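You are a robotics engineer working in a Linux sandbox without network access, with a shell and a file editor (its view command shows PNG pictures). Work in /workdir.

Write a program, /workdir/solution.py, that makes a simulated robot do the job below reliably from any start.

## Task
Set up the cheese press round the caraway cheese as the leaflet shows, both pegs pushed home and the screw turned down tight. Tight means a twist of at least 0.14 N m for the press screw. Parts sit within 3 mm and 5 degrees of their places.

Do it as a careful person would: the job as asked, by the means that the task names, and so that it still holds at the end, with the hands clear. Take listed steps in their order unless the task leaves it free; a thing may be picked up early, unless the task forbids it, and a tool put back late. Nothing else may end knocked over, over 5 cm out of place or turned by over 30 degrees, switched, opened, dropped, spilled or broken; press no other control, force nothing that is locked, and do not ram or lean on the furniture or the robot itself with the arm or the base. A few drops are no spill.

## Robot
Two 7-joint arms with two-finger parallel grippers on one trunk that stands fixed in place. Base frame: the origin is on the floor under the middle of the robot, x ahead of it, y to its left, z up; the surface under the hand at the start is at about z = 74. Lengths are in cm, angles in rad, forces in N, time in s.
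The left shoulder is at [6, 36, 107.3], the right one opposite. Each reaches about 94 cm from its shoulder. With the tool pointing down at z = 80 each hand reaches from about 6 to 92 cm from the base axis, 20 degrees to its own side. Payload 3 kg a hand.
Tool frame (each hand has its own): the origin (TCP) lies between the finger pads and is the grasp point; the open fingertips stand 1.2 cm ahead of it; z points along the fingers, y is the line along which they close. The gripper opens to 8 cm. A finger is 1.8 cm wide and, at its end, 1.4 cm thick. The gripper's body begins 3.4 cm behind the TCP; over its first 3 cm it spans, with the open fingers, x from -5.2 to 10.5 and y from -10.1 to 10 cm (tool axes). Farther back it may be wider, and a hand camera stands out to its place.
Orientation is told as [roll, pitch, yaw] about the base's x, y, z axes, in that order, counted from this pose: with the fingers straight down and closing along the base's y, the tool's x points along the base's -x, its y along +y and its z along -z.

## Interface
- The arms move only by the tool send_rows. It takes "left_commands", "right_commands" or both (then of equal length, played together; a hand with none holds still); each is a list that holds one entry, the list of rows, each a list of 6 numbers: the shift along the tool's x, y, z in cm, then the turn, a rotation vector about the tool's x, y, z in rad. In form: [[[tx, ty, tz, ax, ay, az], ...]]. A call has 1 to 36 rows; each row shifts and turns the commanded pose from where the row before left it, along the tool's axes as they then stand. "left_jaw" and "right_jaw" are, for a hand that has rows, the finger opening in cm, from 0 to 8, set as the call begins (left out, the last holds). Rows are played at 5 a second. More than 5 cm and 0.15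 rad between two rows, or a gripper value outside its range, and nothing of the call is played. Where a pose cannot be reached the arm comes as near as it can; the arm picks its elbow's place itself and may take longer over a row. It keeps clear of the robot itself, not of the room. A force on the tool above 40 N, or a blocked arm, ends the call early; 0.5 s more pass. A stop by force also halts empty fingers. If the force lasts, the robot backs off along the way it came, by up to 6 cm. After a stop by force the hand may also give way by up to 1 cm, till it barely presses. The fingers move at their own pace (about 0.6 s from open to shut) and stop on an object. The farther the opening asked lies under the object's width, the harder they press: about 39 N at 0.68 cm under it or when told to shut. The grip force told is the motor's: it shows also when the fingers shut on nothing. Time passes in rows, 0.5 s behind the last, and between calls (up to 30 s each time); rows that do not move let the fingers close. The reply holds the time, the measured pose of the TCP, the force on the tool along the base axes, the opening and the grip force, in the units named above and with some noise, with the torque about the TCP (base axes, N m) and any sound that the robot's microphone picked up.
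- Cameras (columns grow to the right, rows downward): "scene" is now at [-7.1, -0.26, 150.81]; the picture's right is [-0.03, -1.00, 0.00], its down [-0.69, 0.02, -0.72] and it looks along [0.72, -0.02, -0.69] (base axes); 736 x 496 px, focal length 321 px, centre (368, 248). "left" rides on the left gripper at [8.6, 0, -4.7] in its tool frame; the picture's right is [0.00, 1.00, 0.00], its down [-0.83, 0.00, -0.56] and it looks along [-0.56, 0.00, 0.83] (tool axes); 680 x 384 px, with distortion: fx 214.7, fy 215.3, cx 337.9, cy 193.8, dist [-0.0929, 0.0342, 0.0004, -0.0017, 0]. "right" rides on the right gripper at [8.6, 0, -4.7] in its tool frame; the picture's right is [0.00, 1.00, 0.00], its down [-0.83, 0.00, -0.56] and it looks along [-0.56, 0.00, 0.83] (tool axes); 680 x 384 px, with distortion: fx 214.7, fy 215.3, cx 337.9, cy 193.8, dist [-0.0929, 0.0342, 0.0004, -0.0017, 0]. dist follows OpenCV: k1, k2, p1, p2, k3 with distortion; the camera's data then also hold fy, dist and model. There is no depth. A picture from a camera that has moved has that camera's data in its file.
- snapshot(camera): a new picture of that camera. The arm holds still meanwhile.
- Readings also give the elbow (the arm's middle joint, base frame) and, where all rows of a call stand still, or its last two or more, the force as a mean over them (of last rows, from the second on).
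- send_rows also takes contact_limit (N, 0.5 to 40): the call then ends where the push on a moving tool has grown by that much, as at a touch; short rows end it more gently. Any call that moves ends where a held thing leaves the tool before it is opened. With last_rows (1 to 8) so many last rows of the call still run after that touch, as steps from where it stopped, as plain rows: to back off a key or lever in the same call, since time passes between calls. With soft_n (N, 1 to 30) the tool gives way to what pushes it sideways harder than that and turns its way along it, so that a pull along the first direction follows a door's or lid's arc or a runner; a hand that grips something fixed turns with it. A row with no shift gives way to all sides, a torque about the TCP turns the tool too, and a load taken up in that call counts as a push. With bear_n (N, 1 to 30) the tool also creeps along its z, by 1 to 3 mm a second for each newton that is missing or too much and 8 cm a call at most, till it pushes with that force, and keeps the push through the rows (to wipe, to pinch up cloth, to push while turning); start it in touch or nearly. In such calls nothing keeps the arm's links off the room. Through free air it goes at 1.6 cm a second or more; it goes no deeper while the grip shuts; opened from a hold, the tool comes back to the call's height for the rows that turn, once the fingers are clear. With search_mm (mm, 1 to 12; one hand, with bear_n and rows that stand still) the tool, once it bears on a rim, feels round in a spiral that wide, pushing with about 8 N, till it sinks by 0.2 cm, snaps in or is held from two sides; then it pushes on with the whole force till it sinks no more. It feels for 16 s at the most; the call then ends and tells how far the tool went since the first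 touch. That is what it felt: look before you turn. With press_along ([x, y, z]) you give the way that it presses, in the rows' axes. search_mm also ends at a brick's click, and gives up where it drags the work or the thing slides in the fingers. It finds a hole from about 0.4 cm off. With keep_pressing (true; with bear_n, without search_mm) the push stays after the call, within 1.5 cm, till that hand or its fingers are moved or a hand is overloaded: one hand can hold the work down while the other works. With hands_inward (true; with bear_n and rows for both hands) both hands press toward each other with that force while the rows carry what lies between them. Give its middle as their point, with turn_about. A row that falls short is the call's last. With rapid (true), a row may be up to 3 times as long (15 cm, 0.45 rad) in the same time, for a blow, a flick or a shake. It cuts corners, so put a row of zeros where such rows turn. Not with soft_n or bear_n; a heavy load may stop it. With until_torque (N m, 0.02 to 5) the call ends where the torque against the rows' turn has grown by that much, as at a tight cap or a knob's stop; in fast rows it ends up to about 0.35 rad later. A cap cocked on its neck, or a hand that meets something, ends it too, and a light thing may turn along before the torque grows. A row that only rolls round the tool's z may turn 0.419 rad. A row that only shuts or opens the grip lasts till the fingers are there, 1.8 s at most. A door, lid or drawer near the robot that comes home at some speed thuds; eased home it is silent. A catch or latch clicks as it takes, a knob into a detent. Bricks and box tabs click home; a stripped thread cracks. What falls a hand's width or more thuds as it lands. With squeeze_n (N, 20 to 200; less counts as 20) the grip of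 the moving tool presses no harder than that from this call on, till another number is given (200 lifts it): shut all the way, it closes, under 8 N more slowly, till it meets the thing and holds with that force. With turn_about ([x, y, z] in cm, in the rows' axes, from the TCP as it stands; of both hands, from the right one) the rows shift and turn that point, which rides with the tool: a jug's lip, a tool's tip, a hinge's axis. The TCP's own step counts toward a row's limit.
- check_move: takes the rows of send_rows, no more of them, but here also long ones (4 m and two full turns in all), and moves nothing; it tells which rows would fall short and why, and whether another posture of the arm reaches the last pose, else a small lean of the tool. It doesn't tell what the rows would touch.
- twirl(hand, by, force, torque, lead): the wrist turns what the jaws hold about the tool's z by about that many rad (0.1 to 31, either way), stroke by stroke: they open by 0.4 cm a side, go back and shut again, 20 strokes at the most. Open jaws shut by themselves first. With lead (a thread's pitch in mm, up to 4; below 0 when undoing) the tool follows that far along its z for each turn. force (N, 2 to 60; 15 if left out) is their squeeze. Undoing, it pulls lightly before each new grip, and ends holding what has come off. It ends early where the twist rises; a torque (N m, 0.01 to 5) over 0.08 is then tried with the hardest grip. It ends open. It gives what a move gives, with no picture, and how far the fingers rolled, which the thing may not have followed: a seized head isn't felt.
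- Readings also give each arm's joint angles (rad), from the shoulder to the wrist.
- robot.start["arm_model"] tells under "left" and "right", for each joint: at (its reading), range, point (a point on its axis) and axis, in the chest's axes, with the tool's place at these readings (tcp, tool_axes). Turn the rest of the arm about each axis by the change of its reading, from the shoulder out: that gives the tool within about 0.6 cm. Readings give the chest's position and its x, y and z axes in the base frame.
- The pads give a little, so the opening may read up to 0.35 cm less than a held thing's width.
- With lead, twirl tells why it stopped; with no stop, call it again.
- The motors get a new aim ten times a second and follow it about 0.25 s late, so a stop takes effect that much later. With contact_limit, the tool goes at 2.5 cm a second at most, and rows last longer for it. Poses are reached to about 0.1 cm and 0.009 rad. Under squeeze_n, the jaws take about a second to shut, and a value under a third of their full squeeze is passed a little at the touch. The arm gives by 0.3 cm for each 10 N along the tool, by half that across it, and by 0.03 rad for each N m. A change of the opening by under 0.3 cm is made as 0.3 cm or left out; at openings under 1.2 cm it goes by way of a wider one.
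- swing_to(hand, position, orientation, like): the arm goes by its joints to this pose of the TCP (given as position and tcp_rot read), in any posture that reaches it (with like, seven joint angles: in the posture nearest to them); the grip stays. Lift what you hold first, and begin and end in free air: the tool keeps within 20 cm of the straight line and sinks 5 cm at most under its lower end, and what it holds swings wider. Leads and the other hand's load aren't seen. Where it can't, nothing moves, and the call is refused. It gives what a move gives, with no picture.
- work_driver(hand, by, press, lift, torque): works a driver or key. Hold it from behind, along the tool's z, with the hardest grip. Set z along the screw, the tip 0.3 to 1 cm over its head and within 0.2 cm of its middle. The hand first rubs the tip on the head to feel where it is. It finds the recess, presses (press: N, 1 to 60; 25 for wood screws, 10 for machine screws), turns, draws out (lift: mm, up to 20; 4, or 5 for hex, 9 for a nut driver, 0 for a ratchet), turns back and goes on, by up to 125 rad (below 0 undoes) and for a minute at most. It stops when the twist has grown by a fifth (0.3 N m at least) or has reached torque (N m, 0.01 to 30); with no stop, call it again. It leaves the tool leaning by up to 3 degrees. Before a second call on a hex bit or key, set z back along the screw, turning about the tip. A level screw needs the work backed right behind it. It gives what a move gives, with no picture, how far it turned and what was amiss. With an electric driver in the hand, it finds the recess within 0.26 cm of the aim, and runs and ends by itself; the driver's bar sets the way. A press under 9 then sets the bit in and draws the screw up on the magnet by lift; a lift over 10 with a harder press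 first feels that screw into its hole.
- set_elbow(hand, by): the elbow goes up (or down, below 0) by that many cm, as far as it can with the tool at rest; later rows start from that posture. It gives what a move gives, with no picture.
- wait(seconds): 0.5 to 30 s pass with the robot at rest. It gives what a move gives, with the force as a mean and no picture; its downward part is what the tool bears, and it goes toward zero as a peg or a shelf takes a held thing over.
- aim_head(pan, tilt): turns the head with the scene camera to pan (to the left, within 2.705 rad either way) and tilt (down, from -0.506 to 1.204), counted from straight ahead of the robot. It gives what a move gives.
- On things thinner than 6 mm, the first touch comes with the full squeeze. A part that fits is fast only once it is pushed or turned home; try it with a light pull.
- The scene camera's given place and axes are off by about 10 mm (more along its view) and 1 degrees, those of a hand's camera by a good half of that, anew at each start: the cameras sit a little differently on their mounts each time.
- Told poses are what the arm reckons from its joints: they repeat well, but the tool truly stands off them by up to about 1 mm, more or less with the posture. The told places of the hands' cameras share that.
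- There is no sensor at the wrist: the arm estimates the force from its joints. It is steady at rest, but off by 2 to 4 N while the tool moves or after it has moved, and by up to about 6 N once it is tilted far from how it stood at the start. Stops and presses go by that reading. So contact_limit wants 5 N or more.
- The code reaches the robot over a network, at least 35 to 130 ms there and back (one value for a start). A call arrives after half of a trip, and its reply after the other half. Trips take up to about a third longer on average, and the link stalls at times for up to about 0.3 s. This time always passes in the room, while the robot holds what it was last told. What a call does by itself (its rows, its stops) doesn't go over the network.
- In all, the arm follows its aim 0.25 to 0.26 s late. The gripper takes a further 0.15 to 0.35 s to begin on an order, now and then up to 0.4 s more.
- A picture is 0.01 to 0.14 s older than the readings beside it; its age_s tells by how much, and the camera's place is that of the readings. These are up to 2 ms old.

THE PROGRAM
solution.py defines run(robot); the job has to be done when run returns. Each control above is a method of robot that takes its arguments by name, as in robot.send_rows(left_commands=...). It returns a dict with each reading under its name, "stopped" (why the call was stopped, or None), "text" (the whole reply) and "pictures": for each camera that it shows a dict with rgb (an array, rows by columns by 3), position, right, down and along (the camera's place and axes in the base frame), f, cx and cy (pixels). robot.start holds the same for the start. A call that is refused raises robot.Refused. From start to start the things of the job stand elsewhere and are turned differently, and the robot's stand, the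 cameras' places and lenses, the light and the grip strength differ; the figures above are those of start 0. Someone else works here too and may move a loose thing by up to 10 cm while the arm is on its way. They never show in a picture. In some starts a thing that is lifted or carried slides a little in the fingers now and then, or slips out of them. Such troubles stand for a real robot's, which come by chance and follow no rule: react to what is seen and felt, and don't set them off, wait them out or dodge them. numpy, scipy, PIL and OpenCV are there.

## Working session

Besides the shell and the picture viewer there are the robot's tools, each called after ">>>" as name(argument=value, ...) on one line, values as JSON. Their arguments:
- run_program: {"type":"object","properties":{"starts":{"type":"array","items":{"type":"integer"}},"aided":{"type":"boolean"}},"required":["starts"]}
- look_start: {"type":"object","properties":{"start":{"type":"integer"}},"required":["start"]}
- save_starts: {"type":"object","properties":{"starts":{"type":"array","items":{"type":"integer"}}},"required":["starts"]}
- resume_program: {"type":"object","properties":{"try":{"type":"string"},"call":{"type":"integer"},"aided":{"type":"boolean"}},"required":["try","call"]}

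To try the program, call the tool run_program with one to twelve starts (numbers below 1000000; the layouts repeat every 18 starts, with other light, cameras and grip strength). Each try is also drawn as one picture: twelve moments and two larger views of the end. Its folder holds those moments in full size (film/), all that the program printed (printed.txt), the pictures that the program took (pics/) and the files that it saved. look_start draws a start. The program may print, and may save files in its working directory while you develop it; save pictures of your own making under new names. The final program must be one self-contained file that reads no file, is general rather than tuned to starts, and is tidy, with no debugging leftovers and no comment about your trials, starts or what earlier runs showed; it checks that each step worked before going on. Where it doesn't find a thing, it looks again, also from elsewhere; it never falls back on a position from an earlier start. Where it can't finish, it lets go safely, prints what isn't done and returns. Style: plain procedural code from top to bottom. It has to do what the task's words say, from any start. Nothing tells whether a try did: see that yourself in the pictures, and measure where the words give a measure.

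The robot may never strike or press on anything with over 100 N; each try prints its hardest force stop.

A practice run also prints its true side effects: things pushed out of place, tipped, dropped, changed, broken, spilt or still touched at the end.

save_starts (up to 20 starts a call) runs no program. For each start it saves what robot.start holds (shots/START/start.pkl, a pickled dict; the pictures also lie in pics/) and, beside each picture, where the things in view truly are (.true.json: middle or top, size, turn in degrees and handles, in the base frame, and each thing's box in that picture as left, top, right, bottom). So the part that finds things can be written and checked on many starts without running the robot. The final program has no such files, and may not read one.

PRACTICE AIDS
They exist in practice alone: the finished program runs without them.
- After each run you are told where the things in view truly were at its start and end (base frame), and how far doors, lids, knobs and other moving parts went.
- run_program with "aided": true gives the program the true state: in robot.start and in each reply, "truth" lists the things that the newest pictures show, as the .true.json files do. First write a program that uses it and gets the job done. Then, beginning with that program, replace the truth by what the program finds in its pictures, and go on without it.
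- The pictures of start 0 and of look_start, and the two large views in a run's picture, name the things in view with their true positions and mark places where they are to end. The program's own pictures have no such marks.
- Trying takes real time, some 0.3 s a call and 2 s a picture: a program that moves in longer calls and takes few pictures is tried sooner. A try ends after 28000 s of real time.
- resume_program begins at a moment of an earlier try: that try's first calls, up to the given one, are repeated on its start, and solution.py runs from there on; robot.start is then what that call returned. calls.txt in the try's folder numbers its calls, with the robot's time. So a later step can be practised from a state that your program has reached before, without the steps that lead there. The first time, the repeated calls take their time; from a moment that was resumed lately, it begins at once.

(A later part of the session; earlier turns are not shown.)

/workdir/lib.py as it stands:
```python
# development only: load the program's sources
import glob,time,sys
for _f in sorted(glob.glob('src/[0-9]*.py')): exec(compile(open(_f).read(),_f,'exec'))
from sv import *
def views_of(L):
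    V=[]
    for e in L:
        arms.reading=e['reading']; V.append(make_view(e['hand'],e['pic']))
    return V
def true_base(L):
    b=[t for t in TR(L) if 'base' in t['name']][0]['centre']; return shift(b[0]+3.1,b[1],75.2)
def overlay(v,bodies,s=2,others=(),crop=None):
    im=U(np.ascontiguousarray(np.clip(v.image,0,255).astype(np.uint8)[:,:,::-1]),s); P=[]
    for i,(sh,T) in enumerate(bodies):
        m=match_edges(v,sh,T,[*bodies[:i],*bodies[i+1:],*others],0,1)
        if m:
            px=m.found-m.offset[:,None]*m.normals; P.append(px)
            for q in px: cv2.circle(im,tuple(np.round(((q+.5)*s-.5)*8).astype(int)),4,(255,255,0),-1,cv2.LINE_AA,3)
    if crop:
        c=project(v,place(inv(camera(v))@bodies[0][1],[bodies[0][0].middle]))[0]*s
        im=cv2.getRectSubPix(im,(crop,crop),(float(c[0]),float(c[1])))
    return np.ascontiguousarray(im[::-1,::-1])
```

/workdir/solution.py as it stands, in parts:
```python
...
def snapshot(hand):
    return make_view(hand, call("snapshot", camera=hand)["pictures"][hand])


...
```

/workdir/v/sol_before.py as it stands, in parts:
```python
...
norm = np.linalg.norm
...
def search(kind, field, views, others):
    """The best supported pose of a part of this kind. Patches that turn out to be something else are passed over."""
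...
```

View /workdir/runs/044_start126/film.png

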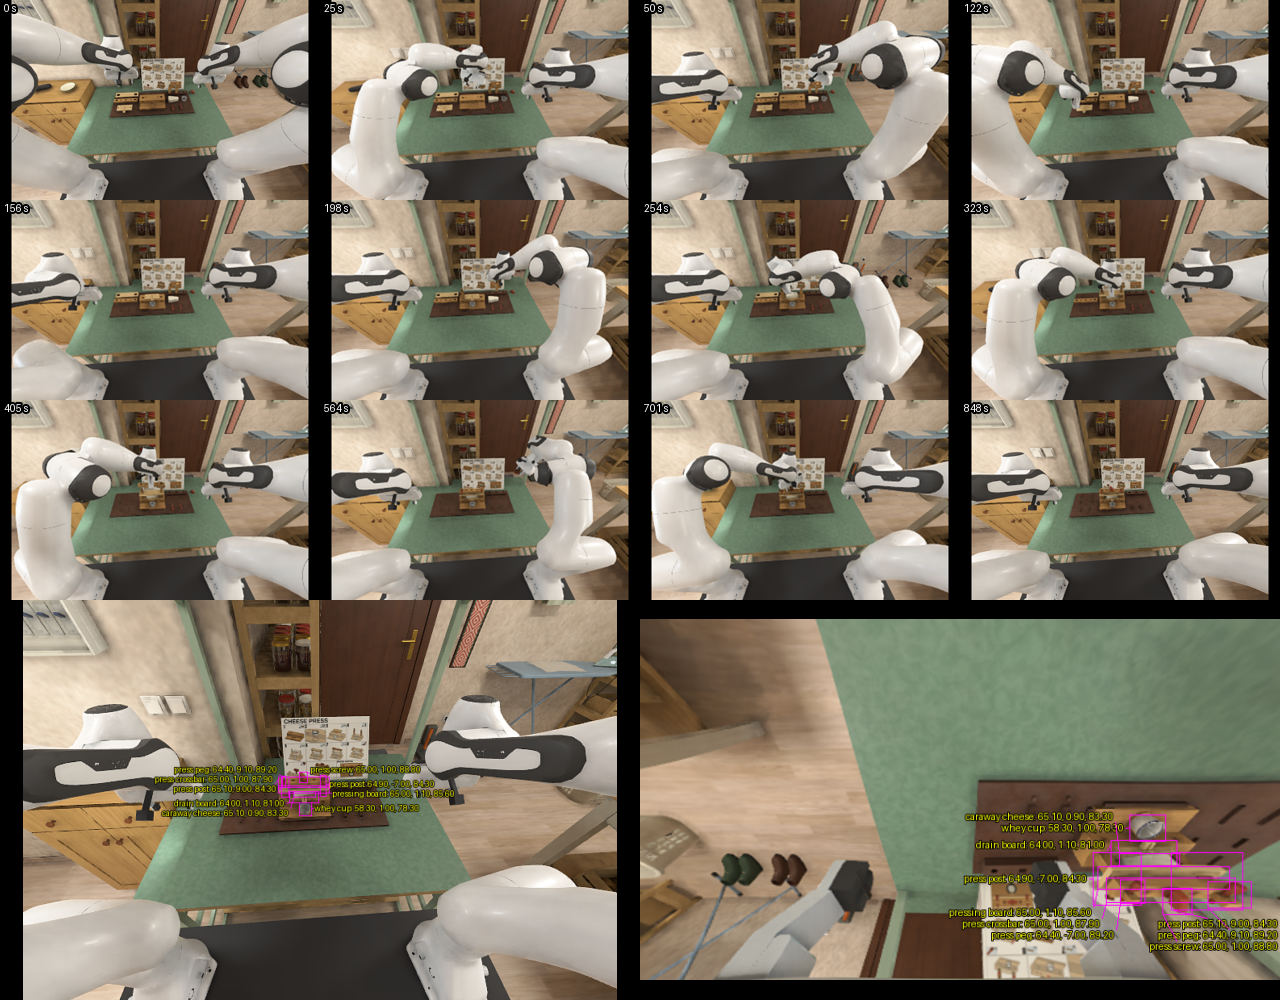

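```bash
cd /workdir && md5sum solution.py && ls runs/044_start126; python3 - <<'E'
import json,glob
f=glob.glob('shots/0/pics/*scene.true.json')[0]
t=json.load(open(f)); t=t if isinstance(t,list) else t.get('things',t)
for x in t:
    if 'screw' in x['name'] or 'cup' in x['name'] or 'peg' in x['name']: print(json.dumps(x)[:600])
E
```

```text
3423e342d139673de9f1d44b270cf927  solution.py
calls.txt
film
film.png
pics
printed.txt
solution.py
{"name": "whey cup", "centre": [65.0, -28.0, 76.7], "size": [5.0, 5.0, 3.0], "yaw": -90.0, "tilt": 0, "foot_top_z": [75.2, 78.2], "box": [439, 244, 455, 261]}
{"name": "press peg", "centre": [55.5, -16.0, 76.8], "size": [1.4, 1.4, 6.0], "yaw": -90.0, "tilt": 90, "foot_top_z": [76.1, 77.5], "box": [410, 268, 416, 285]}
{"name": "press peg", "centre": [55.5, -23.0, 76.8], "size": [1.4, 1.4, 6.0], "yaw": -90.0, "tilt": 90, "foot_top_z": [76.1, 77.5], "box": [433, 268, 440, 285]}
{"name": "press screw", "centre": [75.5, -38.1, 75.3], "size": [5.0, 2.4, 5.2], "yaw": 11.0, "tilt": 103, "foot_top_z": [73.5, 77.0], "box": [461, 228, 478, 240]}
```

>>> run_program(starts=[132,133,134,135,136,137], aided=false)

```text
start 132: the program ran to its end; ended at 980 s after 516 calls; force stops 0; side effects: none; picture: runs/045_start132/film.png
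truly, at the start (base frame, cm): whey cup middle [75.0, -28.0, 76.7], turned -90.0 degrees; drain board middle [66.4, 24.5, 76.6], turned -90.0 degrees; press post middle [83.0, -15.5, 81.7], turned -90.0 degrees; press post middle [83.0, -22.0, 81.7], turned -90.0 degrees; caraway cheese middle [75.0, -18.0, 76.9], turned -90.0 degrees; pressing board middle [83.5, 24.5, 76.6], turned -90.0 degrees; press crossbar middle [76.0, 24.5, 76.9], turned -90.0 degrees; press peg middle [65.5, -16.0, 76.8], turned -90.0 degrees; press peg middle [65.5, -23.0, 76.8], turned -90.0 degrees; press screw middle [85.3, -36.1, 75.3], turned 55.0 degrees; cheese press base middle [71.9, 1.0, 78.2], turned -90.0 degrees; dark work board middle [74.0, 1.0, 75.9], turned -90.0 degrees; work kitchen light switch middle [100.1, 51.0, 110.0], turned to 14.0 degrees (shut 0.0, open 14.0)
truly, at the end (base frame, cm): whey cup middle [68.3, 1.1, 78.3], turned 172.0 degrees; drain board middle [74.0, 1.0, 81.0], turned -90.0 degrees; press post middle [75.1, 8.9, 84.3], turned -90.0 degrees; press post middle [74.9, -7.1, 84.3], turned -90.0 degrees; caraway cheese middle [75.1, 1.0, 83.3], turned -90.0 degrees; pressing board middle [75.0, 0.9, 85.6], turned -91.0 degrees; press crossbar middle [75.0, 0.9, 87.9], turned -91.0 degrees; press peg middle [74.6, 8.9, 89.2], turned -90.0 degrees; press peg middle [74.4, -7.1, 89.2], turned -91.0 degrees; press screw middle [75.0, 0.9, 88.8], turned 85.0 degrees
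truly, parts that move: work kitchen light switch turns from 0 (shut) to 14 (open) degrees: 14 at the start, 14 to 14 on the way, 14 at the end; hall light switch turns from 0 (shut) to 14 (open) degrees: 14 at the start, 14 to 14 on the way, 14 at the end
crossbar: the left hand was stopped: stopped in row 6 (left hand): the held thing left the tool; the commanded pose is now the measured one
screw: turned down with a twist of 0.64 N m
The press is set up and tight.

start 133: the program ran to its end; ended at 912 s after 485 calls; force stops 0; side effects: none; picture: runs/045_start133/film.png
truly, at the start (base frame, cm): whey cup middle [65.0, -13.0, 76.7], turned -90.0 degrees; drain board middle [56.4, 39.5, 76.6], turned -90.0 degrees; press post middle [73.0, -0.5, 81.7], turned -90.0 degrees; press post middle [73.0, -7.0, 81.7], turned -90.0 degrees; caraway cheese middle [65.0, -3.0, 76.9], turned -90.0 degrees; pressing board middle [73.5, 39.5, 76.6], turned -90.0 degrees; press crossbar middle [66.0, 39.5, 76.9], turned -90.0 degrees; press peg middle [55.5, -1.0, 76.8], turned -90.0 degrees; press peg middle [55.5, -8.0, 76.8], turned -90.0 degrees; press screw middle [72.1, -21.4, 75.3], turned -4.0 degrees; cheese press base middle [61.9, 16.0, 78.2], turned -90.0 degrees; dark work board middle [64.0, 16.0, 75.9], turned -90.0 degrees
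truly, at the end (base frame, cm): whey cup middle [58.3, 16.0, 78.3], turned -123.0 degrees; drain board middle [64.0, 16.1, 81.0], turned -90.0 degrees; press post middle [65.1, 23.9, 84.3], turned -90.0 degrees; press post middle [64.9, 7.9, 84.3], turned -90.0 degrees; caraway cheese middle [65.0, 16.0, 83.3], turned -89.0 degrees; pressing board middle [64.9, 16.0, 85.6], turned -91.0 degrees; press crossbar middle [65.0, 15.8, 87.9], turned -91.0 degrees; press peg middle [64.7, 23.8, 89.2], turned -91.0 degrees; press peg middle [64.4, 7.8, 89.2], turned -90.0 degrees; press screw middle [65.0, 15.8, 88.8], turned 90.0 degrees; cheese press base middle [61.9, 16.0, 78.2], turned -90.0 degrees; dark work board middle [64.0, 16.0, 75.9], turned -90.0 degrees
truly, parts that move: work kitchen light switch turns from 0 (shut) to 14 (open) degrees: 14 at the start, 14 to 14 on the way, 14 at the end; hall light switch turns from 0 (shut) to 14 (open) degrees: 14 at the start, 14 to 14 on the way, 14 at the end
screw: turned down with a twist of 0.56 N m
The press is set up and tight.

start 134: the program ran to its end; ended at 781 s after 337 calls; force stops 0; side effects: none; picture: runs/045_start134/film.png
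truly, at the start (base frame, cm): whey cup middle [74.1, -33.8, 75.5], turned -73.0 degrees; drain board middle [61.4, 29.5, 76.6], turned -90.0 degrees; press post middle [78.0, -10.5, 81.7], turned -90.0 degrees; press post middle [78.0, -17.0, 81.7], turned -90.0 degrees; caraway cheese middle [70.0, -13.0, 76.9], turned -90.0 degrees; pressing board middle [78.5, 29.5, 76.6], turned -90.0 degrees; press crossbar middle [71.0, 29.5, 76.9], turned -90.0 degrees; press peg middle [60.5, -11.0, 76.8], turned -90.0 degrees; press peg middle [60.5, -18.0, 76.8], turned -90.0 degrees; press screw middle [78.0, -24.0, 77.8], turned 0.0 degrees; cheese press base middle [66.9, 6.0, 78.2], turned -90.0 degrees; dark work board middle [69.0, 6.0, 75.9], turned -90.0 degrees
truly, at the end (base frame, cm): whey cup middle [63.4, 6.1, 78.3], turned -132.0 degrees; drain board middle [68.9, 6.1, 81.0], turned -90.0 degrees; press post middle [84.1, 18.3, 76.1], turned 180.0 degrees; press post middle [70.0, 14.0, 84.3], turned -90.0 degrees; caraway cheese middle [70.0, -13.0, 76.9], turned -90.0 degrees; pressing board middle [78.5, 29.6, 76.6], turned -89.0 degrees; press crossbar middle [71.0, 29.5, 76.9], turned -90.0 degrees; press peg middle [60.5, -11.0, 76.8], turned -90.0 degrees; press peg middle [60.5, -18.0, 76.8], turned -90.0 degrees; press screw middle [78.0, -24.0, 77.8], turned 0.0 degrees
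truly, parts that move: work kitchen light switch turns from 0 (shut) to 14 (open) degrees: 14 at the start, 14 to 14 on the way, 14 at the end
post: the right hand was stopped: stopped in row 3 (right hand): the force on the tool changed by as much as was asked; the commanded pose now lies on the row's line, as far along as the tool got
post: there is no way to grip the post
post: there is no way to grip the post
post: there is no way to grip the post
post: there is no way to grip the post
post: there is no way to grip the post
post: there is no way to grip the post
post: there is no way to grip the post
post: there is no way to grip the post
post: there is no way to grip the post
post: there is no way to grip the post
post: there is no way to grip the post
post: there is no way to grip the post
post: there is no way to grip the post
Giving up: the post could not be fitted.
Not done: post not in place, cheese not in place, pressing board not in place, crossbar not in place, peg not in place, peg not in place, screw not in place, screw not tight.

start 135: the program ran to its end; ended at 785 s after 418 calls; force stops 0; side effects: none; picture: runs/045_start135/film.png
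truly, at the start (base frame, cm): whey cup middle [76.3, -32.8, 75.5], turned 26.0 degrees; drain board middle [61.4, 29.5, 76.6], turned -90.0 degrees; press post middle [78.0, -10.5, 81.7], turned -90.0 degrees; press post middle [78.0, -17.0, 81.7], turned -90.0 degrees; caraway cheese middle [70.0, -13.0, 76.9], turned -90.0 degrees; pressing board middle [78.5, 29.5, 76.6], turned -90.0 degrees; press crossbar middle [71.0, 29.5, 76.9], turned -90.0 degrees; press peg middle [60.5, -11.0, 76.8], turned -90.0 degrees; press peg middle [60.5, -18.0, 76.8], turned -90.0 degrees; press screw middle [80.8, -21.6, 77.8], turned 158.0 degrees; cheese press base middle [66.9, 6.0, 78.2], turned -90.0 degrees; dark work board middle [69.0, 6.0, 75.9], turned -90.0 degrees
truly, at the end (base frame, cm): whey cup middle [63.3, 6.1, 78.3], turned -75.0 degrees; drain board middle [69.0, 6.0, 81.0], turned -90.0 degrees; press post middle [70.1, 14.0, 84.3], turned -90.0 degrees; press post middle [69.9, -2.0, 84.3], turned -91.0 degrees; caraway cheese middle [70.1, 6.0, 83.3], turned -91.0 degrees; pressing board middle [69.9, 6.1, 85.6], turned -90.0 degrees; press crossbar middle [70.0, 6.0, 87.9], turned -91.0 degrees; press peg middle [69.3, 14.0, 89.2], turned -89.0 degrees; press peg middle [69.4, -2.0, 89.2], turned -91.0 degrees; press screw middle [70.0, 6.0, 88.8], turned -91.0 degrees
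truly, parts that move: work kitchen light switch turns from 0 (shut) to 14 (open) degrees: 14 at the start, 14 to 14 on the way, 14 at the end; hall light switch turns from 0 (shut) to 14 (open) degrees: 14 at the start, 14 to 14 on the way, 14 at the end
screw: turned down with a twist of 0.63 N m
The press is set up and tight.

start 136: the program ran to its end; ended at 907 s after 464 calls; force stops 0; side effects: none; picture: runs/045_start136/film.png
truly, at the start (base frame, cm): whey cup middle [82.9, -36.4, 75.5], turned 54.0 degrees; drain board middle [66.4, 24.5, 76.6], turned -90.0 degrees; press post middle [83.0, -15.5, 81.7], turned -90.0 degrees; press post middle [83.0, -22.0, 81.7], turned -90.0 degrees; caraway cheese middle [75.0, -18.0, 76.9], turned -90.0 degrees; pressing board middle [83.5, 24.5, 76.6], turned -90.0 degrees; press crossbar middle [76.0, 24.5, 76.9], turned -90.0 degrees; press peg middle [65.5, -16.0, 76.8], turned -90.0 degrees; press peg middle [65.5, -23.0, 76.8], turned -90.0 degrees; press screw middle [74.4, -37.0, 75.3], turned 38.0 degrees; cheese press base middle [71.9, 1.0, 78.2], turned -90.0 degrees; dark work board middle [74.0, 1.0, 75.9], turned -90.0 degrees
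truly, at the end (base frame, cm): whey cup middle [68.3, 1.0, 78.3], turned -28.0 degrees; drain board middle [73.9, 1.0, 81.0], turned -91.0 degrees; press post middle [75.1, 9.0, 84.3], turned -90.0 degrees; press post middle [74.9, -7.0, 84.3], turned -90.0 degrees; caraway cheese middle [75.0, 0.9, 83.3], turned -90.0 degrees; pressing board middle [75.0, 1.1, 85.6], turned -91.0 degrees; press crossbar middle [75.0, 1.0, 87.9], turned -91.0 degrees; press peg middle [74.5, 9.1, 89.2], turned -92.0 degrees; press peg middle [74.4, -7.0, 89.2], turned -94.0 degrees; press screw middle [75.0, 1.0, 88.8], turned 89.0 degrees
truly, parts that move: work kitchen light switch turns from 0 (shut) to 14 (open) degrees: 14 at the start, 14 to 14 on the way, 14 at the end; hall light switch turns from 0 (shut) to 14 (open) degrees: 14 at the start, 14 to 14 on the way, 14 at the end
screw: turned down with a twist of 0.73 N m
The press is set up and tight.

start 137: the program ran to its end; ended at 869 s after 453 calls; force stops 0; side effects: none; picture: runs/045_start137/film.png
truly, at the start (base frame, cm): whey cup middle [65.0, -18.0, 76.7], turned -90.0 degrees; drain board middle [56.4, 34.5, 76.6], turned -90.0 degrees; press post middle [73.0, -5.5, 81.7], turned -90.0 degrees; press post middle [73.0, -12.0, 81.7], turned -90.0 degrees; caraway cheese middle [65.0, -8.0, 76.9], turned -90.0 degrees; pressing board middle [73.5, 34.5, 76.6], turned -90.0 degrees; press crossbar middle [66.0, 34.5, 76.9], turned -90.0 degrees; press peg middle [55.5, -6.0, 76.8], turned -90.0 degrees; press peg middle [55.5, -13.0, 76.8], turned -90.0 degrees; press screw middle [70.7, -28.0, 75.3], turned 95.0 degrees; cheese press base middle [61.9, 11.0, 78.2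], turned -90.0 degrees; dark work board middle [64.0, 11.0, 75.9], turned -90.0 degrees
truly, at the end (base frame, cm): whey cup middle [58.3, 11.0, 78.3], turned -120.0 degrees; drain board middle [64.0, 11.0, 81.0], turned -90.0 degrees; press post middle [65.1, 18.9, 84.3], turned -90.0 degrees; press post middle [64.9, 2.9, 84.3], turned -91.0 degrees; caraway cheese middle [65.1, 10.9, 83.3], turned -90.0 degrees; pressing board middle [65.1, 10.9, 85.6], turned -91.0 degrees; press crossbar middle [65.0, 11.0, 87.9], turned -91.0 degrees; press peg middle [64.6, 18.9, 89.2], turned -90.0 degrees; press peg middle [64.5, 2.9, 89.2], turned -91.0 degrees; press screw middle [65.0, 11.0, 88.8], turned 91.0 degrees; cheese press base middle [61.9, 11.0, 78.2], turned -90.0 degrees
truly, parts that move: work kitchen light switch turns from 0 (shut) to 14 (open) degrees: 14 at the start, 14 to 14 on the way, 14 at the end; hall light switch turns from 0 (shut) to 14 (open) degrees: 14 at the start, 14 to 14 on the way, 14 at the end
screw: turned down with a twist of 0.59 N m
The press is set up and tight.
```

```bash
cd /workdir; grep -n -i "stop" runs/045_start134/calls.txt | head -8 | cut -c1-260; sed -n 1,3p runs/045_start134/calls.txt | cut -c1-260; ls runs/045_start134/pics | grep png | tr '\n' ' ' | cut -c1-1200
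```

```text
1 2.4 s send_rows
2 4.5 s send_rows
3 6.9 s send_rows
000_left.png 000_right.png 000_scene.png 005_left.png 008_right.png 013_left.png 015_left.png 018_left.png 020_left.png 022_left.png 025_left.png 027_left.png 031_right.png 034_right.png 036_right.png 039_right.png 041_right.png 043_right.png 046_right.png 049_right.png 054_right.png 059_right.png 065_right.png 068_right.png 070_right.png 074_left.png 079_left.png 084_left.png 090_left.png 093_left.png 095_left.png 099_right.png 104_right.png 116_left.png 118_left.png 121_left.png 123_left.png 127_left.png 129_left.png 131_left.png 137_left.png 141_left.png 143_left.png 145_left.png 147_left.png 151_left.png 154_left.png 156_left.png 158_left.png 160_left.png 163_left.png 165_left.png 169_right.png 171_right.png 174_right.png 176_right.png 178_right.png 180_right.png 182_right.png 185_right.png 189_right.png 193_right.png 199_right.png 201_right.png 203_right.png 208_left.png 210_left.png 212_left.png 214_left.png 218_left.png 220_left.png 222_left.png 224_left.png 228_left.png 230_left.png 232_left.png 234_left.png 236_left.png 238_left.png 240_left.png 244_right.png 246_right.png 248_right.png 250_right.png 252_right.png 254_right.png 256_right.png 261_left.png 263_left.png 266_l
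```

View /workdir/runs/045_start134/film.png

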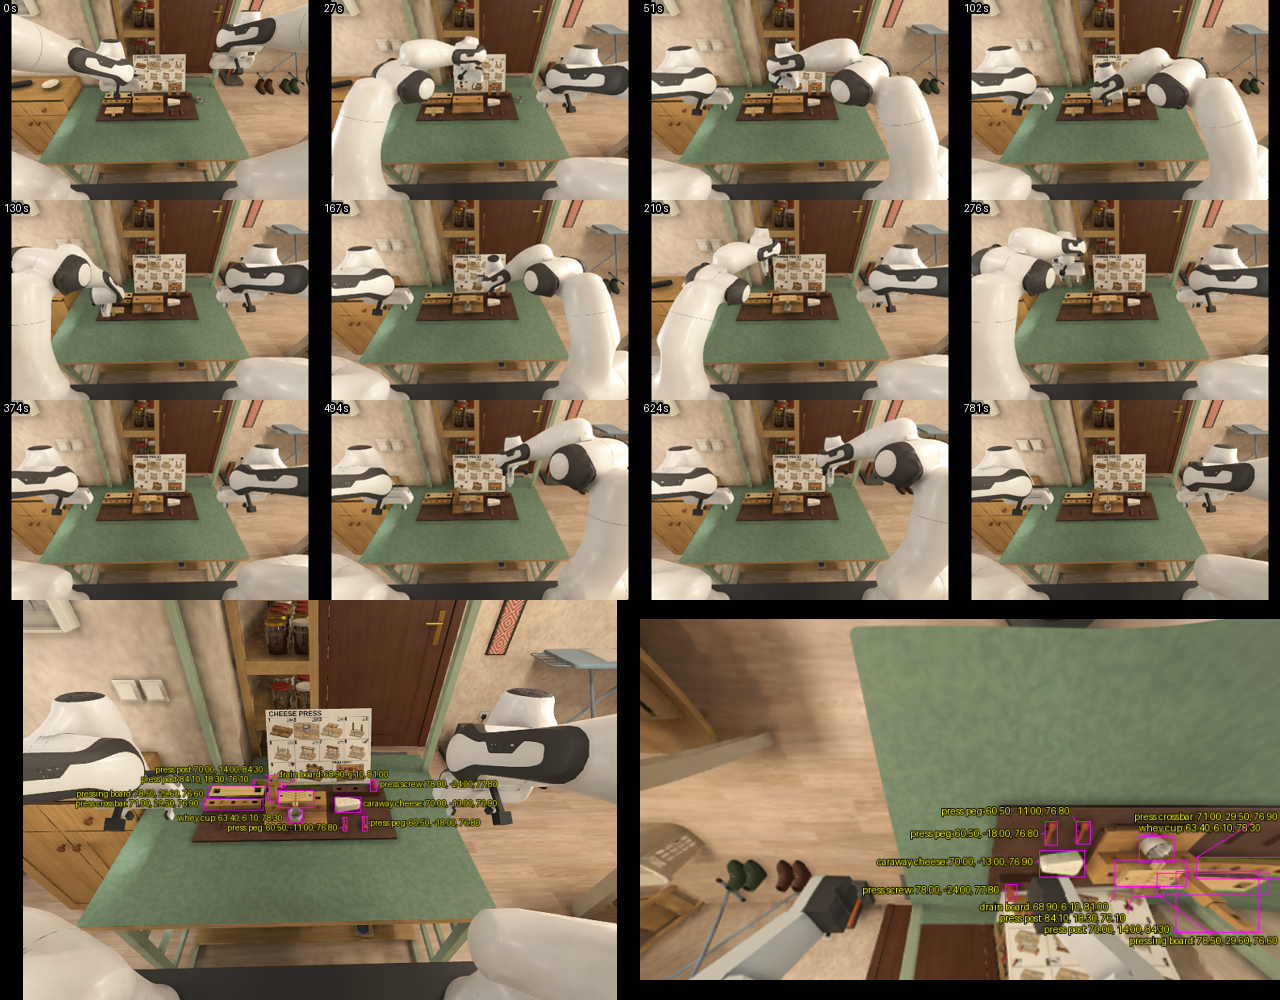

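```bash
cd /workdir && sed -n 96,120p runs/045_start134/calls.txt | tr '\n' ';'; python3 - <<'E'
import cv2,numpy as np,json
n=['099_right','104_right','116_left','118_left','121_left','123_left']
ims=[cv2.imread(f'runs/045_start134/pics/{x}.png') for x in n]
for im,x in zip(ims,n): cv2.putText(im,x,(8,24),0,0.8,(255,255,0),2)
cv2.imwrite('v/sh.png',np.vstack([np.hstack(ims[i:i+2]) for i in (0,2,4)]))
for x in n[:2]: print(json.load(open(f'runs/045_start134/pics/{x}.json')))
E
```

```text
96 190.8 s snapshot;97 193.2 s send_rows;98 194.3 s set_elbow;99 194.3 s snapshot;100 196.9 s send_rows;101 197.0 s snapshot;102 209.7 s send_rows;103 212.3 s send_rows;104 212.3 s snapshot;105 214.8 s send_rows;106 214.8 s snapshot;107 217.2 s send_rows;108 217.2 s snapshot;109 218.7 s send_rows;110 222.0 s send_rows;111 222.9 s set_elbow;112 224.8 s send_rows;113 224.8 s snapshot;114 233.6 s wait;115 236.2 s send_rows;116 236.3 s snapshot;117 238.7 s send_rows;118 238.7 s snapshot;119 241.1 s send_rows;120 241.2 s snapshot;{'position': [66.36, -10.28, 93.74], 'right': [0.0172, 0.9999, 0.0], 'down': [0.5839, -0.01, 0.8118], 'along': [0.8117, -0.0139, -0.584], 'f': 214.7, 'cx': 337.9, 'cy': 193.8, 'fy': 215.3, 'dist': [-0.0929, 0.0342, 0.0004, -0.0017, 0], 'model': 'radial', 'age_s': 0.028}
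{'position': [68.48, -10.56, 92.11], 'right': [0.0107, 0.9999, -0.0052], 'down': [0.5822, -0.002, 0.8131], 'along': [0.813, -0.0116, -0.5821], 'f': 214.7, 'cx': 337.9, 'cy': 193.8, 'fy': 215.3, 'dist': [-0.0929, 0.0342, 0.0004, -0.0017, 0], 'model': 'radial', 'age_s': 0.037}
```

View /workdir/v/sh.png

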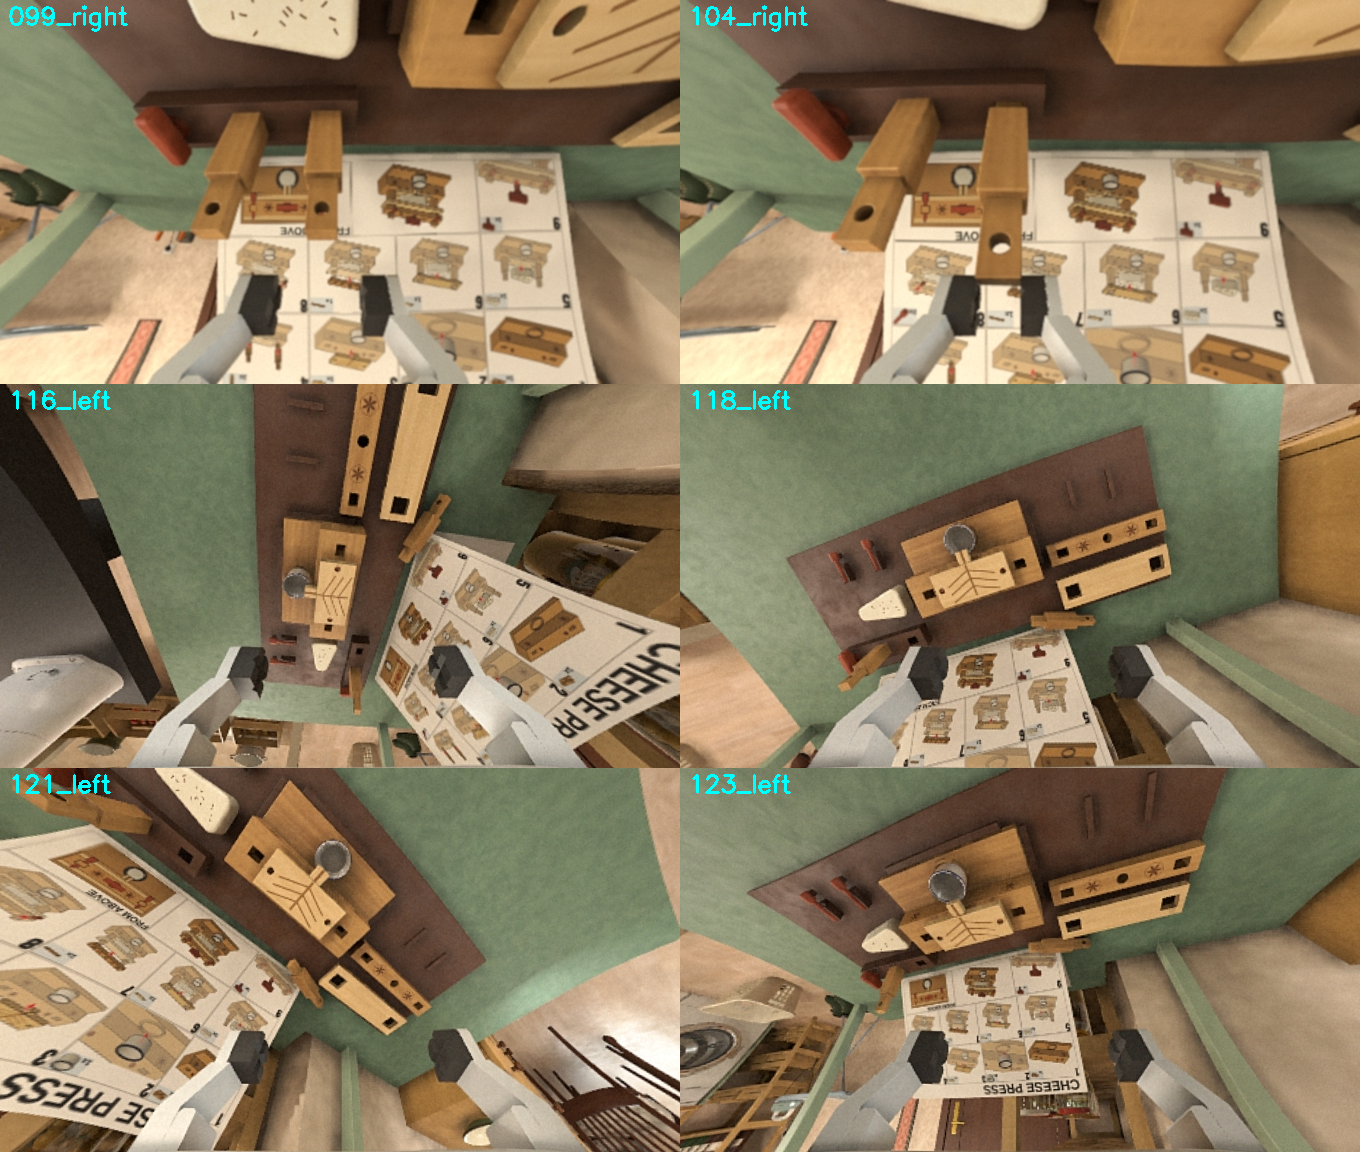

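```bash
cd /workdir && sed -n 72,96p runs/045_start134/calls.txt | tr '\n' ';'; python3 - <<'E'
import cv2,numpy as np
a=cv2.imread('runs/045_start134/pics/104_right.png')[60:384,200:480]
ims=[a]
import glob
for r in ('045_start135','044_start128','044_start127'):
    f=sorted(glob.glob(f'runs/{r}/pics/*_right.png')); print(r,[x[-13:-10] for x in f[14:26]])
E
```

```text
72 147.5 s snapshot;73 149.4 s send_rows;74 151.0 s set_elbow;75 151.0 s snapshot;76 153.0 s send_rows;77 153.0 s snapshot;78 157.9 s send_rows;79 161.7 s send_rows;80 161.7 s snapshot;81 165.3 s send_rows;82 166.7 s send_rows;83 168.4 s send_rows;84 168.4 s snapshot;85 170.5 s send_rows;86 172.8 s send_rows;87 174.0 s send_rows;88 176.1 s wait;89 177.4 s send_rows;90 179.6 s send_rows;91 180.4 s send_rows;92 185.0 s send_rows;93 188.4 s send_rows;94 188.4 s snapshot;95 190.8 s send_rows;96 190.8 s snapshot;045_start135 ['071', '100', '105', '109', '115', '117', '120', '122', '127', '131', '137', '139']
044_start128 ['071', '123', '128', '132', '138', '140', '142', '146', '150', '155', '280', '284']
044_start127 ['069', '099', '104', '108', '114', '116', '119', '121', '125', '130', '136', '138']
```

```bash
cd /workdir && cat > v/probe.py <<'E'
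def run(robot):
    def show(r):
        print(r['time_s'], r['right_position'], r['right_tcp_rot'], r['right_width'], r['right_force'], r['right_finger_force'],
              [(t['centre'], t['yaw'], t['tilt'], t['foot_top_z']) for t in r.get('truth') or [] if 'post' in t['name']])
    show(robot.start)
    show(robot.snapshot(camera='right'))
    robot.wait(seconds=3)
    show(robot.snapshot(camera='right'))
E
cp v/probe.py solution.py
```

```text
(no output)
```

>>> resume_program(try="045_start134", call=84, aided=true)

```text
start 134: the program crashed; ended at 169 s after 1 calls; force stops 0; side effects: press post1 is still touched; picture: runs/046_start134/film.png
truly, at the start (base frame, cm): whey cup middle [74.1, -33.8, 75.5], turned -73.0 degrees; drain board middle [61.4, 29.5, 76.6], turned -90.0 degrees; press post middle [78.0, -10.5, 81.7], turned -90.0 degrees; press post middle [78.0, -17.0, 81.7], turned -90.0 degrees; caraway cheese middle [70.0, -13.0, 76.9], turned -90.0 degrees; pressing board middle [78.5, 29.5, 76.6], turned -90.0 degrees; press crossbar middle [71.0, 29.5, 76.9], turned -90.0 degrees; press peg middle [60.5, -11.0, 76.8], turned -90.0 degrees; press peg middle [60.5, -18.0, 76.8], turned -90.0 degrees; press screw middle [78.0, -24.0, 77.8], turned 0.0 degrees; cheese press base middle [66.9, 6.0, 78.2], turned -90.0 degrees; dark work board middle [69.0, 6.0, 75.9], turned -90.0 degrees
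truly, at the end (base frame, cm): whey cup middle [63.4, 6.1, 78.3], turned -132.0 degrees; drain board middle [68.9, 6.1, 81.0], turned -90.0 degrees; press post middle [77.9, -10.5, 83.1], turned -90.0 degrees; press post middle [78.0, -17.0, 81.7], turned -90.0 degrees; caraway cheese middle [70.0, -13.0, 76.9], turned -90.0 degrees; pressing board middle [78.5, 29.5, 76.6], turned -90.0 degrees; press crossbar middle [71.0, 29.5, 76.9], turned -90.0 degrees; press peg middle [60.5, -11.0, 76.8], turned -90.0 degrees; press peg middle [60.5, -18.0, 76.8], turned -90.0 degrees; press screw middle [78.0, -24.0, 77.8], turned 0.0 degrees; cheese press leaflet middle [94.6, -3.0, 87.3], turned -89.0 degrees; cheese press base middle [66.9, 6.0, 78.2], turned -90.0 degrees; dark work board middle [69.0, 6.0, 75.9], turned -90.0 degrees; half-litre mushroom jar middle [117.1, 2.6, 97.7], turned -11.0 degrees
truly, parts that move: work kitchen light switch turns from 0 (shut) to 14 (open) degrees: 14 at the start, 14 to 14 on the way, 14 at the end
168.4 [78.06, -10.62, 90.57] [-0.007, -0.352, -0.007] 1.68 [-0.3, 0.5, -1.5] 21.1 [([77.9, -10.5, 83.1], -90.0, 0, [76.7, 89.5]), ([78.0, -17.0, 81.7], -90.0, 0, [75.3, 88.1])]
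Traceback (most recent call last):
  File "solution.py", line 6, in run
    show(robot.snapshot(camera='right'))
    ~~~~^^^^^^^^^^^^^^^^^^^^^^^^^^^^^^^^
  File "solution.py", line 3, in show
    print(r['time_s'], r['right_position'], r['right_tcp_rot'], r['right_width'], r['right_force'], r['right_finger_force'],
          ~^^^^^^^^^^
KeyError: 'time_s'
```

>>> resume_program(try="045_start134", call=86, aided=true)

```text
start 134: the program crashed; ended at 173 s after 1 calls; force stops 0; side effects: press post1 is still touched; picture: runs/047_start134/film.png
truly, at the start (base frame, cm): whey cup middle [74.1, -33.8, 75.5], turned -73.0 degrees; drain board middle [61.4, 29.5, 76.6], turned -90.0 degrees; press post middle [78.0, -10.5, 81.7], turned -90.0 degrees; press post middle [78.0, -17.0, 81.7], turned -90.0 degrees; caraway cheese middle [70.0, -13.0, 76.9], turned -90.0 degrees; pressing board middle [78.5, 29.5, 76.6], turned -90.0 degrees; press crossbar middle [71.0, 29.5, 76.9], turned -90.0 degrees; press peg middle [60.5, -11.0, 76.8], turned -90.0 degrees; press peg middle [60.5, -18.0, 76.8], turned -90.0 degrees; press screw middle [78.0, -24.0, 77.8], turned 0.0 degrees; cheese press base middle [66.9, 6.0, 78.2], turned -90.0 degrees; dark work board middle [69.0, 6.0, 75.9], turned -90.0 degrees
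truly, at the end (base frame, cm): whey cup middle [63.4, 6.1, 78.3], turned -132.0 degrees; drain board middle [68.9, 6.1, 81.0], turned -90.0 degrees; press post middle [71.5, 13.5, 87.8], turned -90.0 degrees; press post middle [78.0, -17.0, 81.7], turned -90.0 degrees; caraway cheese middle [70.0, -13.0, 76.9], turned -90.0 degrees; pressing board middle [78.5, 29.5, 76.6], turned -90.0 degrees; press crossbar middle [71.0, 29.5, 76.9], turned -90.0 degrees; press peg middle [60.5, -11.0, 76.8], turned -90.0 degrees; press peg middle [60.5, -18.0, 76.8], turned -90.0 degrees; press screw middle [78.0, -24.0, 77.8], turned 0.0 degrees; cheese press base middle [66.9, 6.0, 78.2], turned -90.0 degrees; dark work board middle [69.0, 6.0, 75.9], turned -90.0 degrees; cheese press leaflet middle [94.6, -3.0, 87.3], turned -89.0 degrees
172.8 [70.05, 13.95, 95.03] [-0.011, -0.379, 0.005] 1.7 [0.5, 0.3, -0.1] 21.0 [([71.5, 13.5, 87.8], -90.0, 16, [81.2, 94.4]), ([78.0, -17.0, 81.7], -90.0, 0, [75.3, 88.1])]
Traceback (most recent call last):
  File "solution.py", line 6, in run
    show(robot.snapshot(camera='right'))
    ~~~~^^^^^^^^^^^^^^^^^^^^^^^^^^^^^^^^
  File "solution.py", line 3, in show
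    print(r['time_s'], r['right_position'], r['right_tcp_rot'], r['right_width'], r['right_force'], r['right_finger_force'],
          ~^^^^^^^^^^
KeyError: 'time_s'
```

```bash
cd /workdir && cp v/final_1.py solution.py && md5sum solution.py
```

```text
3423e342d139673de9f1d44b270cf927  solution.py
```

```bash
cd /workdir && export OMP_NUM_THREADS=1 OPENBLAS_NUM_THREADS=1; cat t_slip.py | head -30; cat t_h.py; python3 - <<'E'
import glob,re,ast,numpy as np
for f in sorted(glob.glob('runs/03[0-6]_start*/log.txt')):
    name=None; prev=''
    for l in open(f):
        if ' PLAN ' in l: name=l.split('PLAN')[1].split('[')[0].strip(); k=0
        if ' held ' in l:
            d=np.array(ast.literal_eval(l[l.index('['):])); k+=1
            if np.linalg.norm(d[:3])>0.45 or np.linalg.norm(d[3:])>0.15: print(f[5:-8],name,k,l.strip())
E
```

```text
import sys,pickle,glob,numpy as np
for f in [f for d in sys.argv[1:] for f in sorted(glob.glob(f'runs/{d}*/rec.pkl'))]:
    if 'left the tool' not in open(f.replace('rec.pkl','log.txt')).read(): continue
    R=pickle.load(open(f,'rb')); g=None
    for e in R:
        if 'squeeze_n' in e['args']: g=e
        r=e['reply']
        if 'left the tool' in (r.get('stopped') or ''):
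            h='left' if 'left_commands' in e['args'] else 'right'; q=g['reply']
            print(f.split('/')[1],e['n'],'w',q[h+'_width'],'dt',round(r['time_s']-q['time_s'],1),'calls',e['n']-g['n'],'moved',np.round(np.subtract(r[h+'_position'],q[h+'_position']),1),r['stopped'][11:17])
exec(open('lib.py').read())
import pickle,glob
R={e['n']:e for e in pickle.load(open(sorted(glob.glob(f'runs/{sys.argv[1]}*/rec.pkl'))[0],'rb'))}
def LOAD(n):
    e=R[n]; st=e['reply']['state']
    arms.mount=dict(st['mount']); arms.balance=dict(st['balance']); world.bench=st['bench']; arms.reading=st['reading']
    world.things=[Record(name=nm,kind=KINDS[nm],pose=T,sure=s,failed=[]) for nm,T,s,_ in st['things']]
    world.base=world.things[0]; world.steps=make_steps()
    for s,(i,b,seat) in zip(world.steps,st['steps']): s.thing,s.begun,s.seat=i and world.things[i],b,seat
    h=st['hold']; world.hold=h and Record(hand=h['hand'],thing=world.things[h['i']],pose=h['pose'],width=h['width'])
    p=dict(e['reply']['pic']); p['rgb']=cv2.imdecode(p['png'],1)
    return make_view(e['args']['camera'],p)
def held_pic(n):
    v=LOAD(n); h=world.hold
    print(n,opening(h.hand),evidence(h.thing.kind,v.tool@h.pose,[v],bodies(h.thing)))
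    return overlay(v,[(h.thing.kind.shape,v.tool@h.pose)],2,bodies(h.thing),crop=600)
if len(sys.argv)>2: cv2.imwrite('v/h.png',np.hstack([held_pic(int(n)) for n in sys.argv[2:]]))
031_start21 post 1 83 146s  held 0.85 [0.54, -0.0, 1.4, -0.0, 0.01, -0.0]Traceback (most recent call last):
  File "<stdin>", line 7, in <module>
ValueError: substring not found
```

```bash
cd /workdir && python3 - <<'E'
import glob,re,ast,numpy as np,collections
tot=collections.Counter()
for f in sorted(glob.glob('runs/03[0-6]_start*/log.txt')):
    name=None
    for l in open(f):
        if ' PLAN ' in l: name=l.split('PLAN')[1].split('[')[0].strip(); k=0
        m=re.search(r' held ([\d.]+) (\[.*\])',l)
        if m:
            d=np.array(ast.literal_eval(m[2])); k+=1; tot[name]+=1
            if np.linalg.norm(d[:3])>0.35 or np.linalg.norm(d[3:])>0.12 or float(m[1])<0.55: print(f[5:-8],name,k,l.strip())
print(tot)
E
python3 t_slip.py 034 035 036 | cut -c1-150
```

```text
031_start21 post 1 83 146s  held 0.85 [0.54, -0.0, 1.4, -0.0, 0.01, -0.0]
031_start36 cheese 2 127 237s  held 0.76 [-0.03, -0.0, -0.36, 0.0, 0.01, -0.0]
031_start36 cheese 3 129 239s  held 0.42 [0.91, -0.03, 0.37, 0.0, -0.08, -0.0]
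031_start36 cheese 4 131 241s  held 0.94 [-0.99, 0.03, 0.15, -0.01, 0.06, -0.0]
031_start36 cheese 5 133 244s  held 0.84 [-0.02, 0.01, -0.4, 0.0, 0.05, -0.0]
031_start36 cheese 2 216 394s  held 0.83 [0.17, 0.01, -0.01, 0.0, -0.25, -0.0]
031_start36 cheese 3 218 396s  held 0.93 [-0.24, 0.0, 0.34, 0.0, 0.17, 0.0]
031_start38 cheese 2 170 350s  held 0.0 [0.0, -0.0, -0.0, 0.0, 0.0, 0.0]
034_start59 cup 1 43 103s  held 0.96 [0.41, 0.03, 1.2, -0.01, 0.07, 0.0]
034_start59 cheese 2 178 353s  held 0.72 [0.18, 0.05, -0.7, -0.0, 0.04, 0.01]
034_start59 cheese 3 180 355s  held 0.0 [0.0, 0.0, -0.0, 0.0, 0.0, 0.0]
034_start59 cheese 4 183 357s  held 0.0 [0.0, 0.0, -0.0, 0.0, 0.0, 0.0]
034_start59 cheese 5 188 378s  held 0.0 [0.0, 0.0, -0.0, 0.0, 0.0, 0.0]
034_start59 cheese 6 190 379s  held 0.0 [0.0, 0.0, -0.0, 0.0, 0.0, 0.0]
034_start59 cheese 7 192 380s  held 0.0 [0.0, 0.0, -0.0, 0.0, 0.0, 0.0]
034_start59 screw 2 344 678s  held 0.71 [0.12, -0.0, 0.46, -0.0, 0.07, -0.0]
034_start65 screw 1 264 512s  held 0.98 [0.4, -0.04, -0.24, 0.0, 0.01, -0.01]
035_start74 pressing board 2 231 467s  held 0.98 [-0.0, 0.01, 0.4, 0.0, 0.0, 0.01]
035_start79 cheese 1 145 304s  held 0.77 [-0.19, -0.02, 0.32, 0.0, -0.06, -0.0]
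035_start79 cheese 2 150 314s  held 0.78 [-0.25, 0.01, -0.16, -0.0, 0.17, 0.0]
035_start79 cheese 3 152 316s  held 0.73 [0.13, 0.02, 0.05, -0.0, -0.29, 0.0]
035_start79 cheese 4 154 318s  held 0.82 [-0.13, -0.02, 0.02, 0.0, 0.29, -0.0]
035_start79 cheese 5 156 320s  held 0.7 [0.23, 0.03, -0.34, -0.0, -0.28, -0.0]
035_start79 cheese 6 160 325s  held 0.82 [-0.41, -0.1, 0.6, 0.03, 0.03, -0.02]
036_start101 screw 1 249 475s  held 0.95 [0.39, -0.03, -0.27, 0.0, 0.03, -0.0]
036_start101 screw 2 281 562s  held 0.75 [0.49, -0.01, 0.12, 0.0, 0.01, -0.0]
036_start103 post 1 121 236s  held 0.55 [-0.1, -0.02, 0.32, 0.01, -0.41, -0.0]
036_start103 pressing board 2 220 428s  held 0.96 [0.03, 0.0, 0.46, 0.01, -0.0, 0.0]
036_start104 cheese 4 133 254s  held 0.91 [0.05, 0.01, -0.51, 0.0, -0.04, -0.0]
036_start105 screw 1 285 563s  held 0.86 [0.09, 0.13, -0.07, 0.22, -0.02, 0.01]
Counter({'peg': 122, 'post': 117, 'cheese': 107, 'screw': 106, 'pressing board': 62, 'cup': 59, 'drain board': 59, 'crossbar': 58})
034_start54 163 w 5.74 dt 7.2 calls 5 moved [ -8.3 -23.5  17.5] row 1 
034_start59 148 w 4.09 dt 3.8 calls 3 moved [ 0.  0. 13.] row 5 
034_start63 42 w 4.85 dt 2.0 calls 1 moved [-0.   0.   3.6] row 6 
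034_start63 81 w 5.74 dt 4.5 calls 4 moved [ 2.  -6.1  7.1] row 3 
034_start63 210 w 3.6 dt 1.4 calls 1 moved [0.  0.  2.9] row 5 
035_start74 42 w 4.8 dt 1.8 calls 1 moved [-0.  0.  4.] row 6 
035_start74 183 w 5.74 dt 1.4 calls 1 moved [-0.  -0.1  2.9] row 5 
035_start74 201 w 5.74 dt 4.1 calls 3 moved [ 0.1  0.1 13.8] row 6 
036_start103 62 w 5.71 dt 1.7 calls 1 moved [-0.  -0.1  4.1] row 6 
036_start103 122 w 1.8 dt 3.6 calls 3 moved [0.  0.  4.4] row 1 
036_start106 84 w 1.79 dt 1.9 calls 1 moved [ 0.1 -0.1  3.9] row 6 
```

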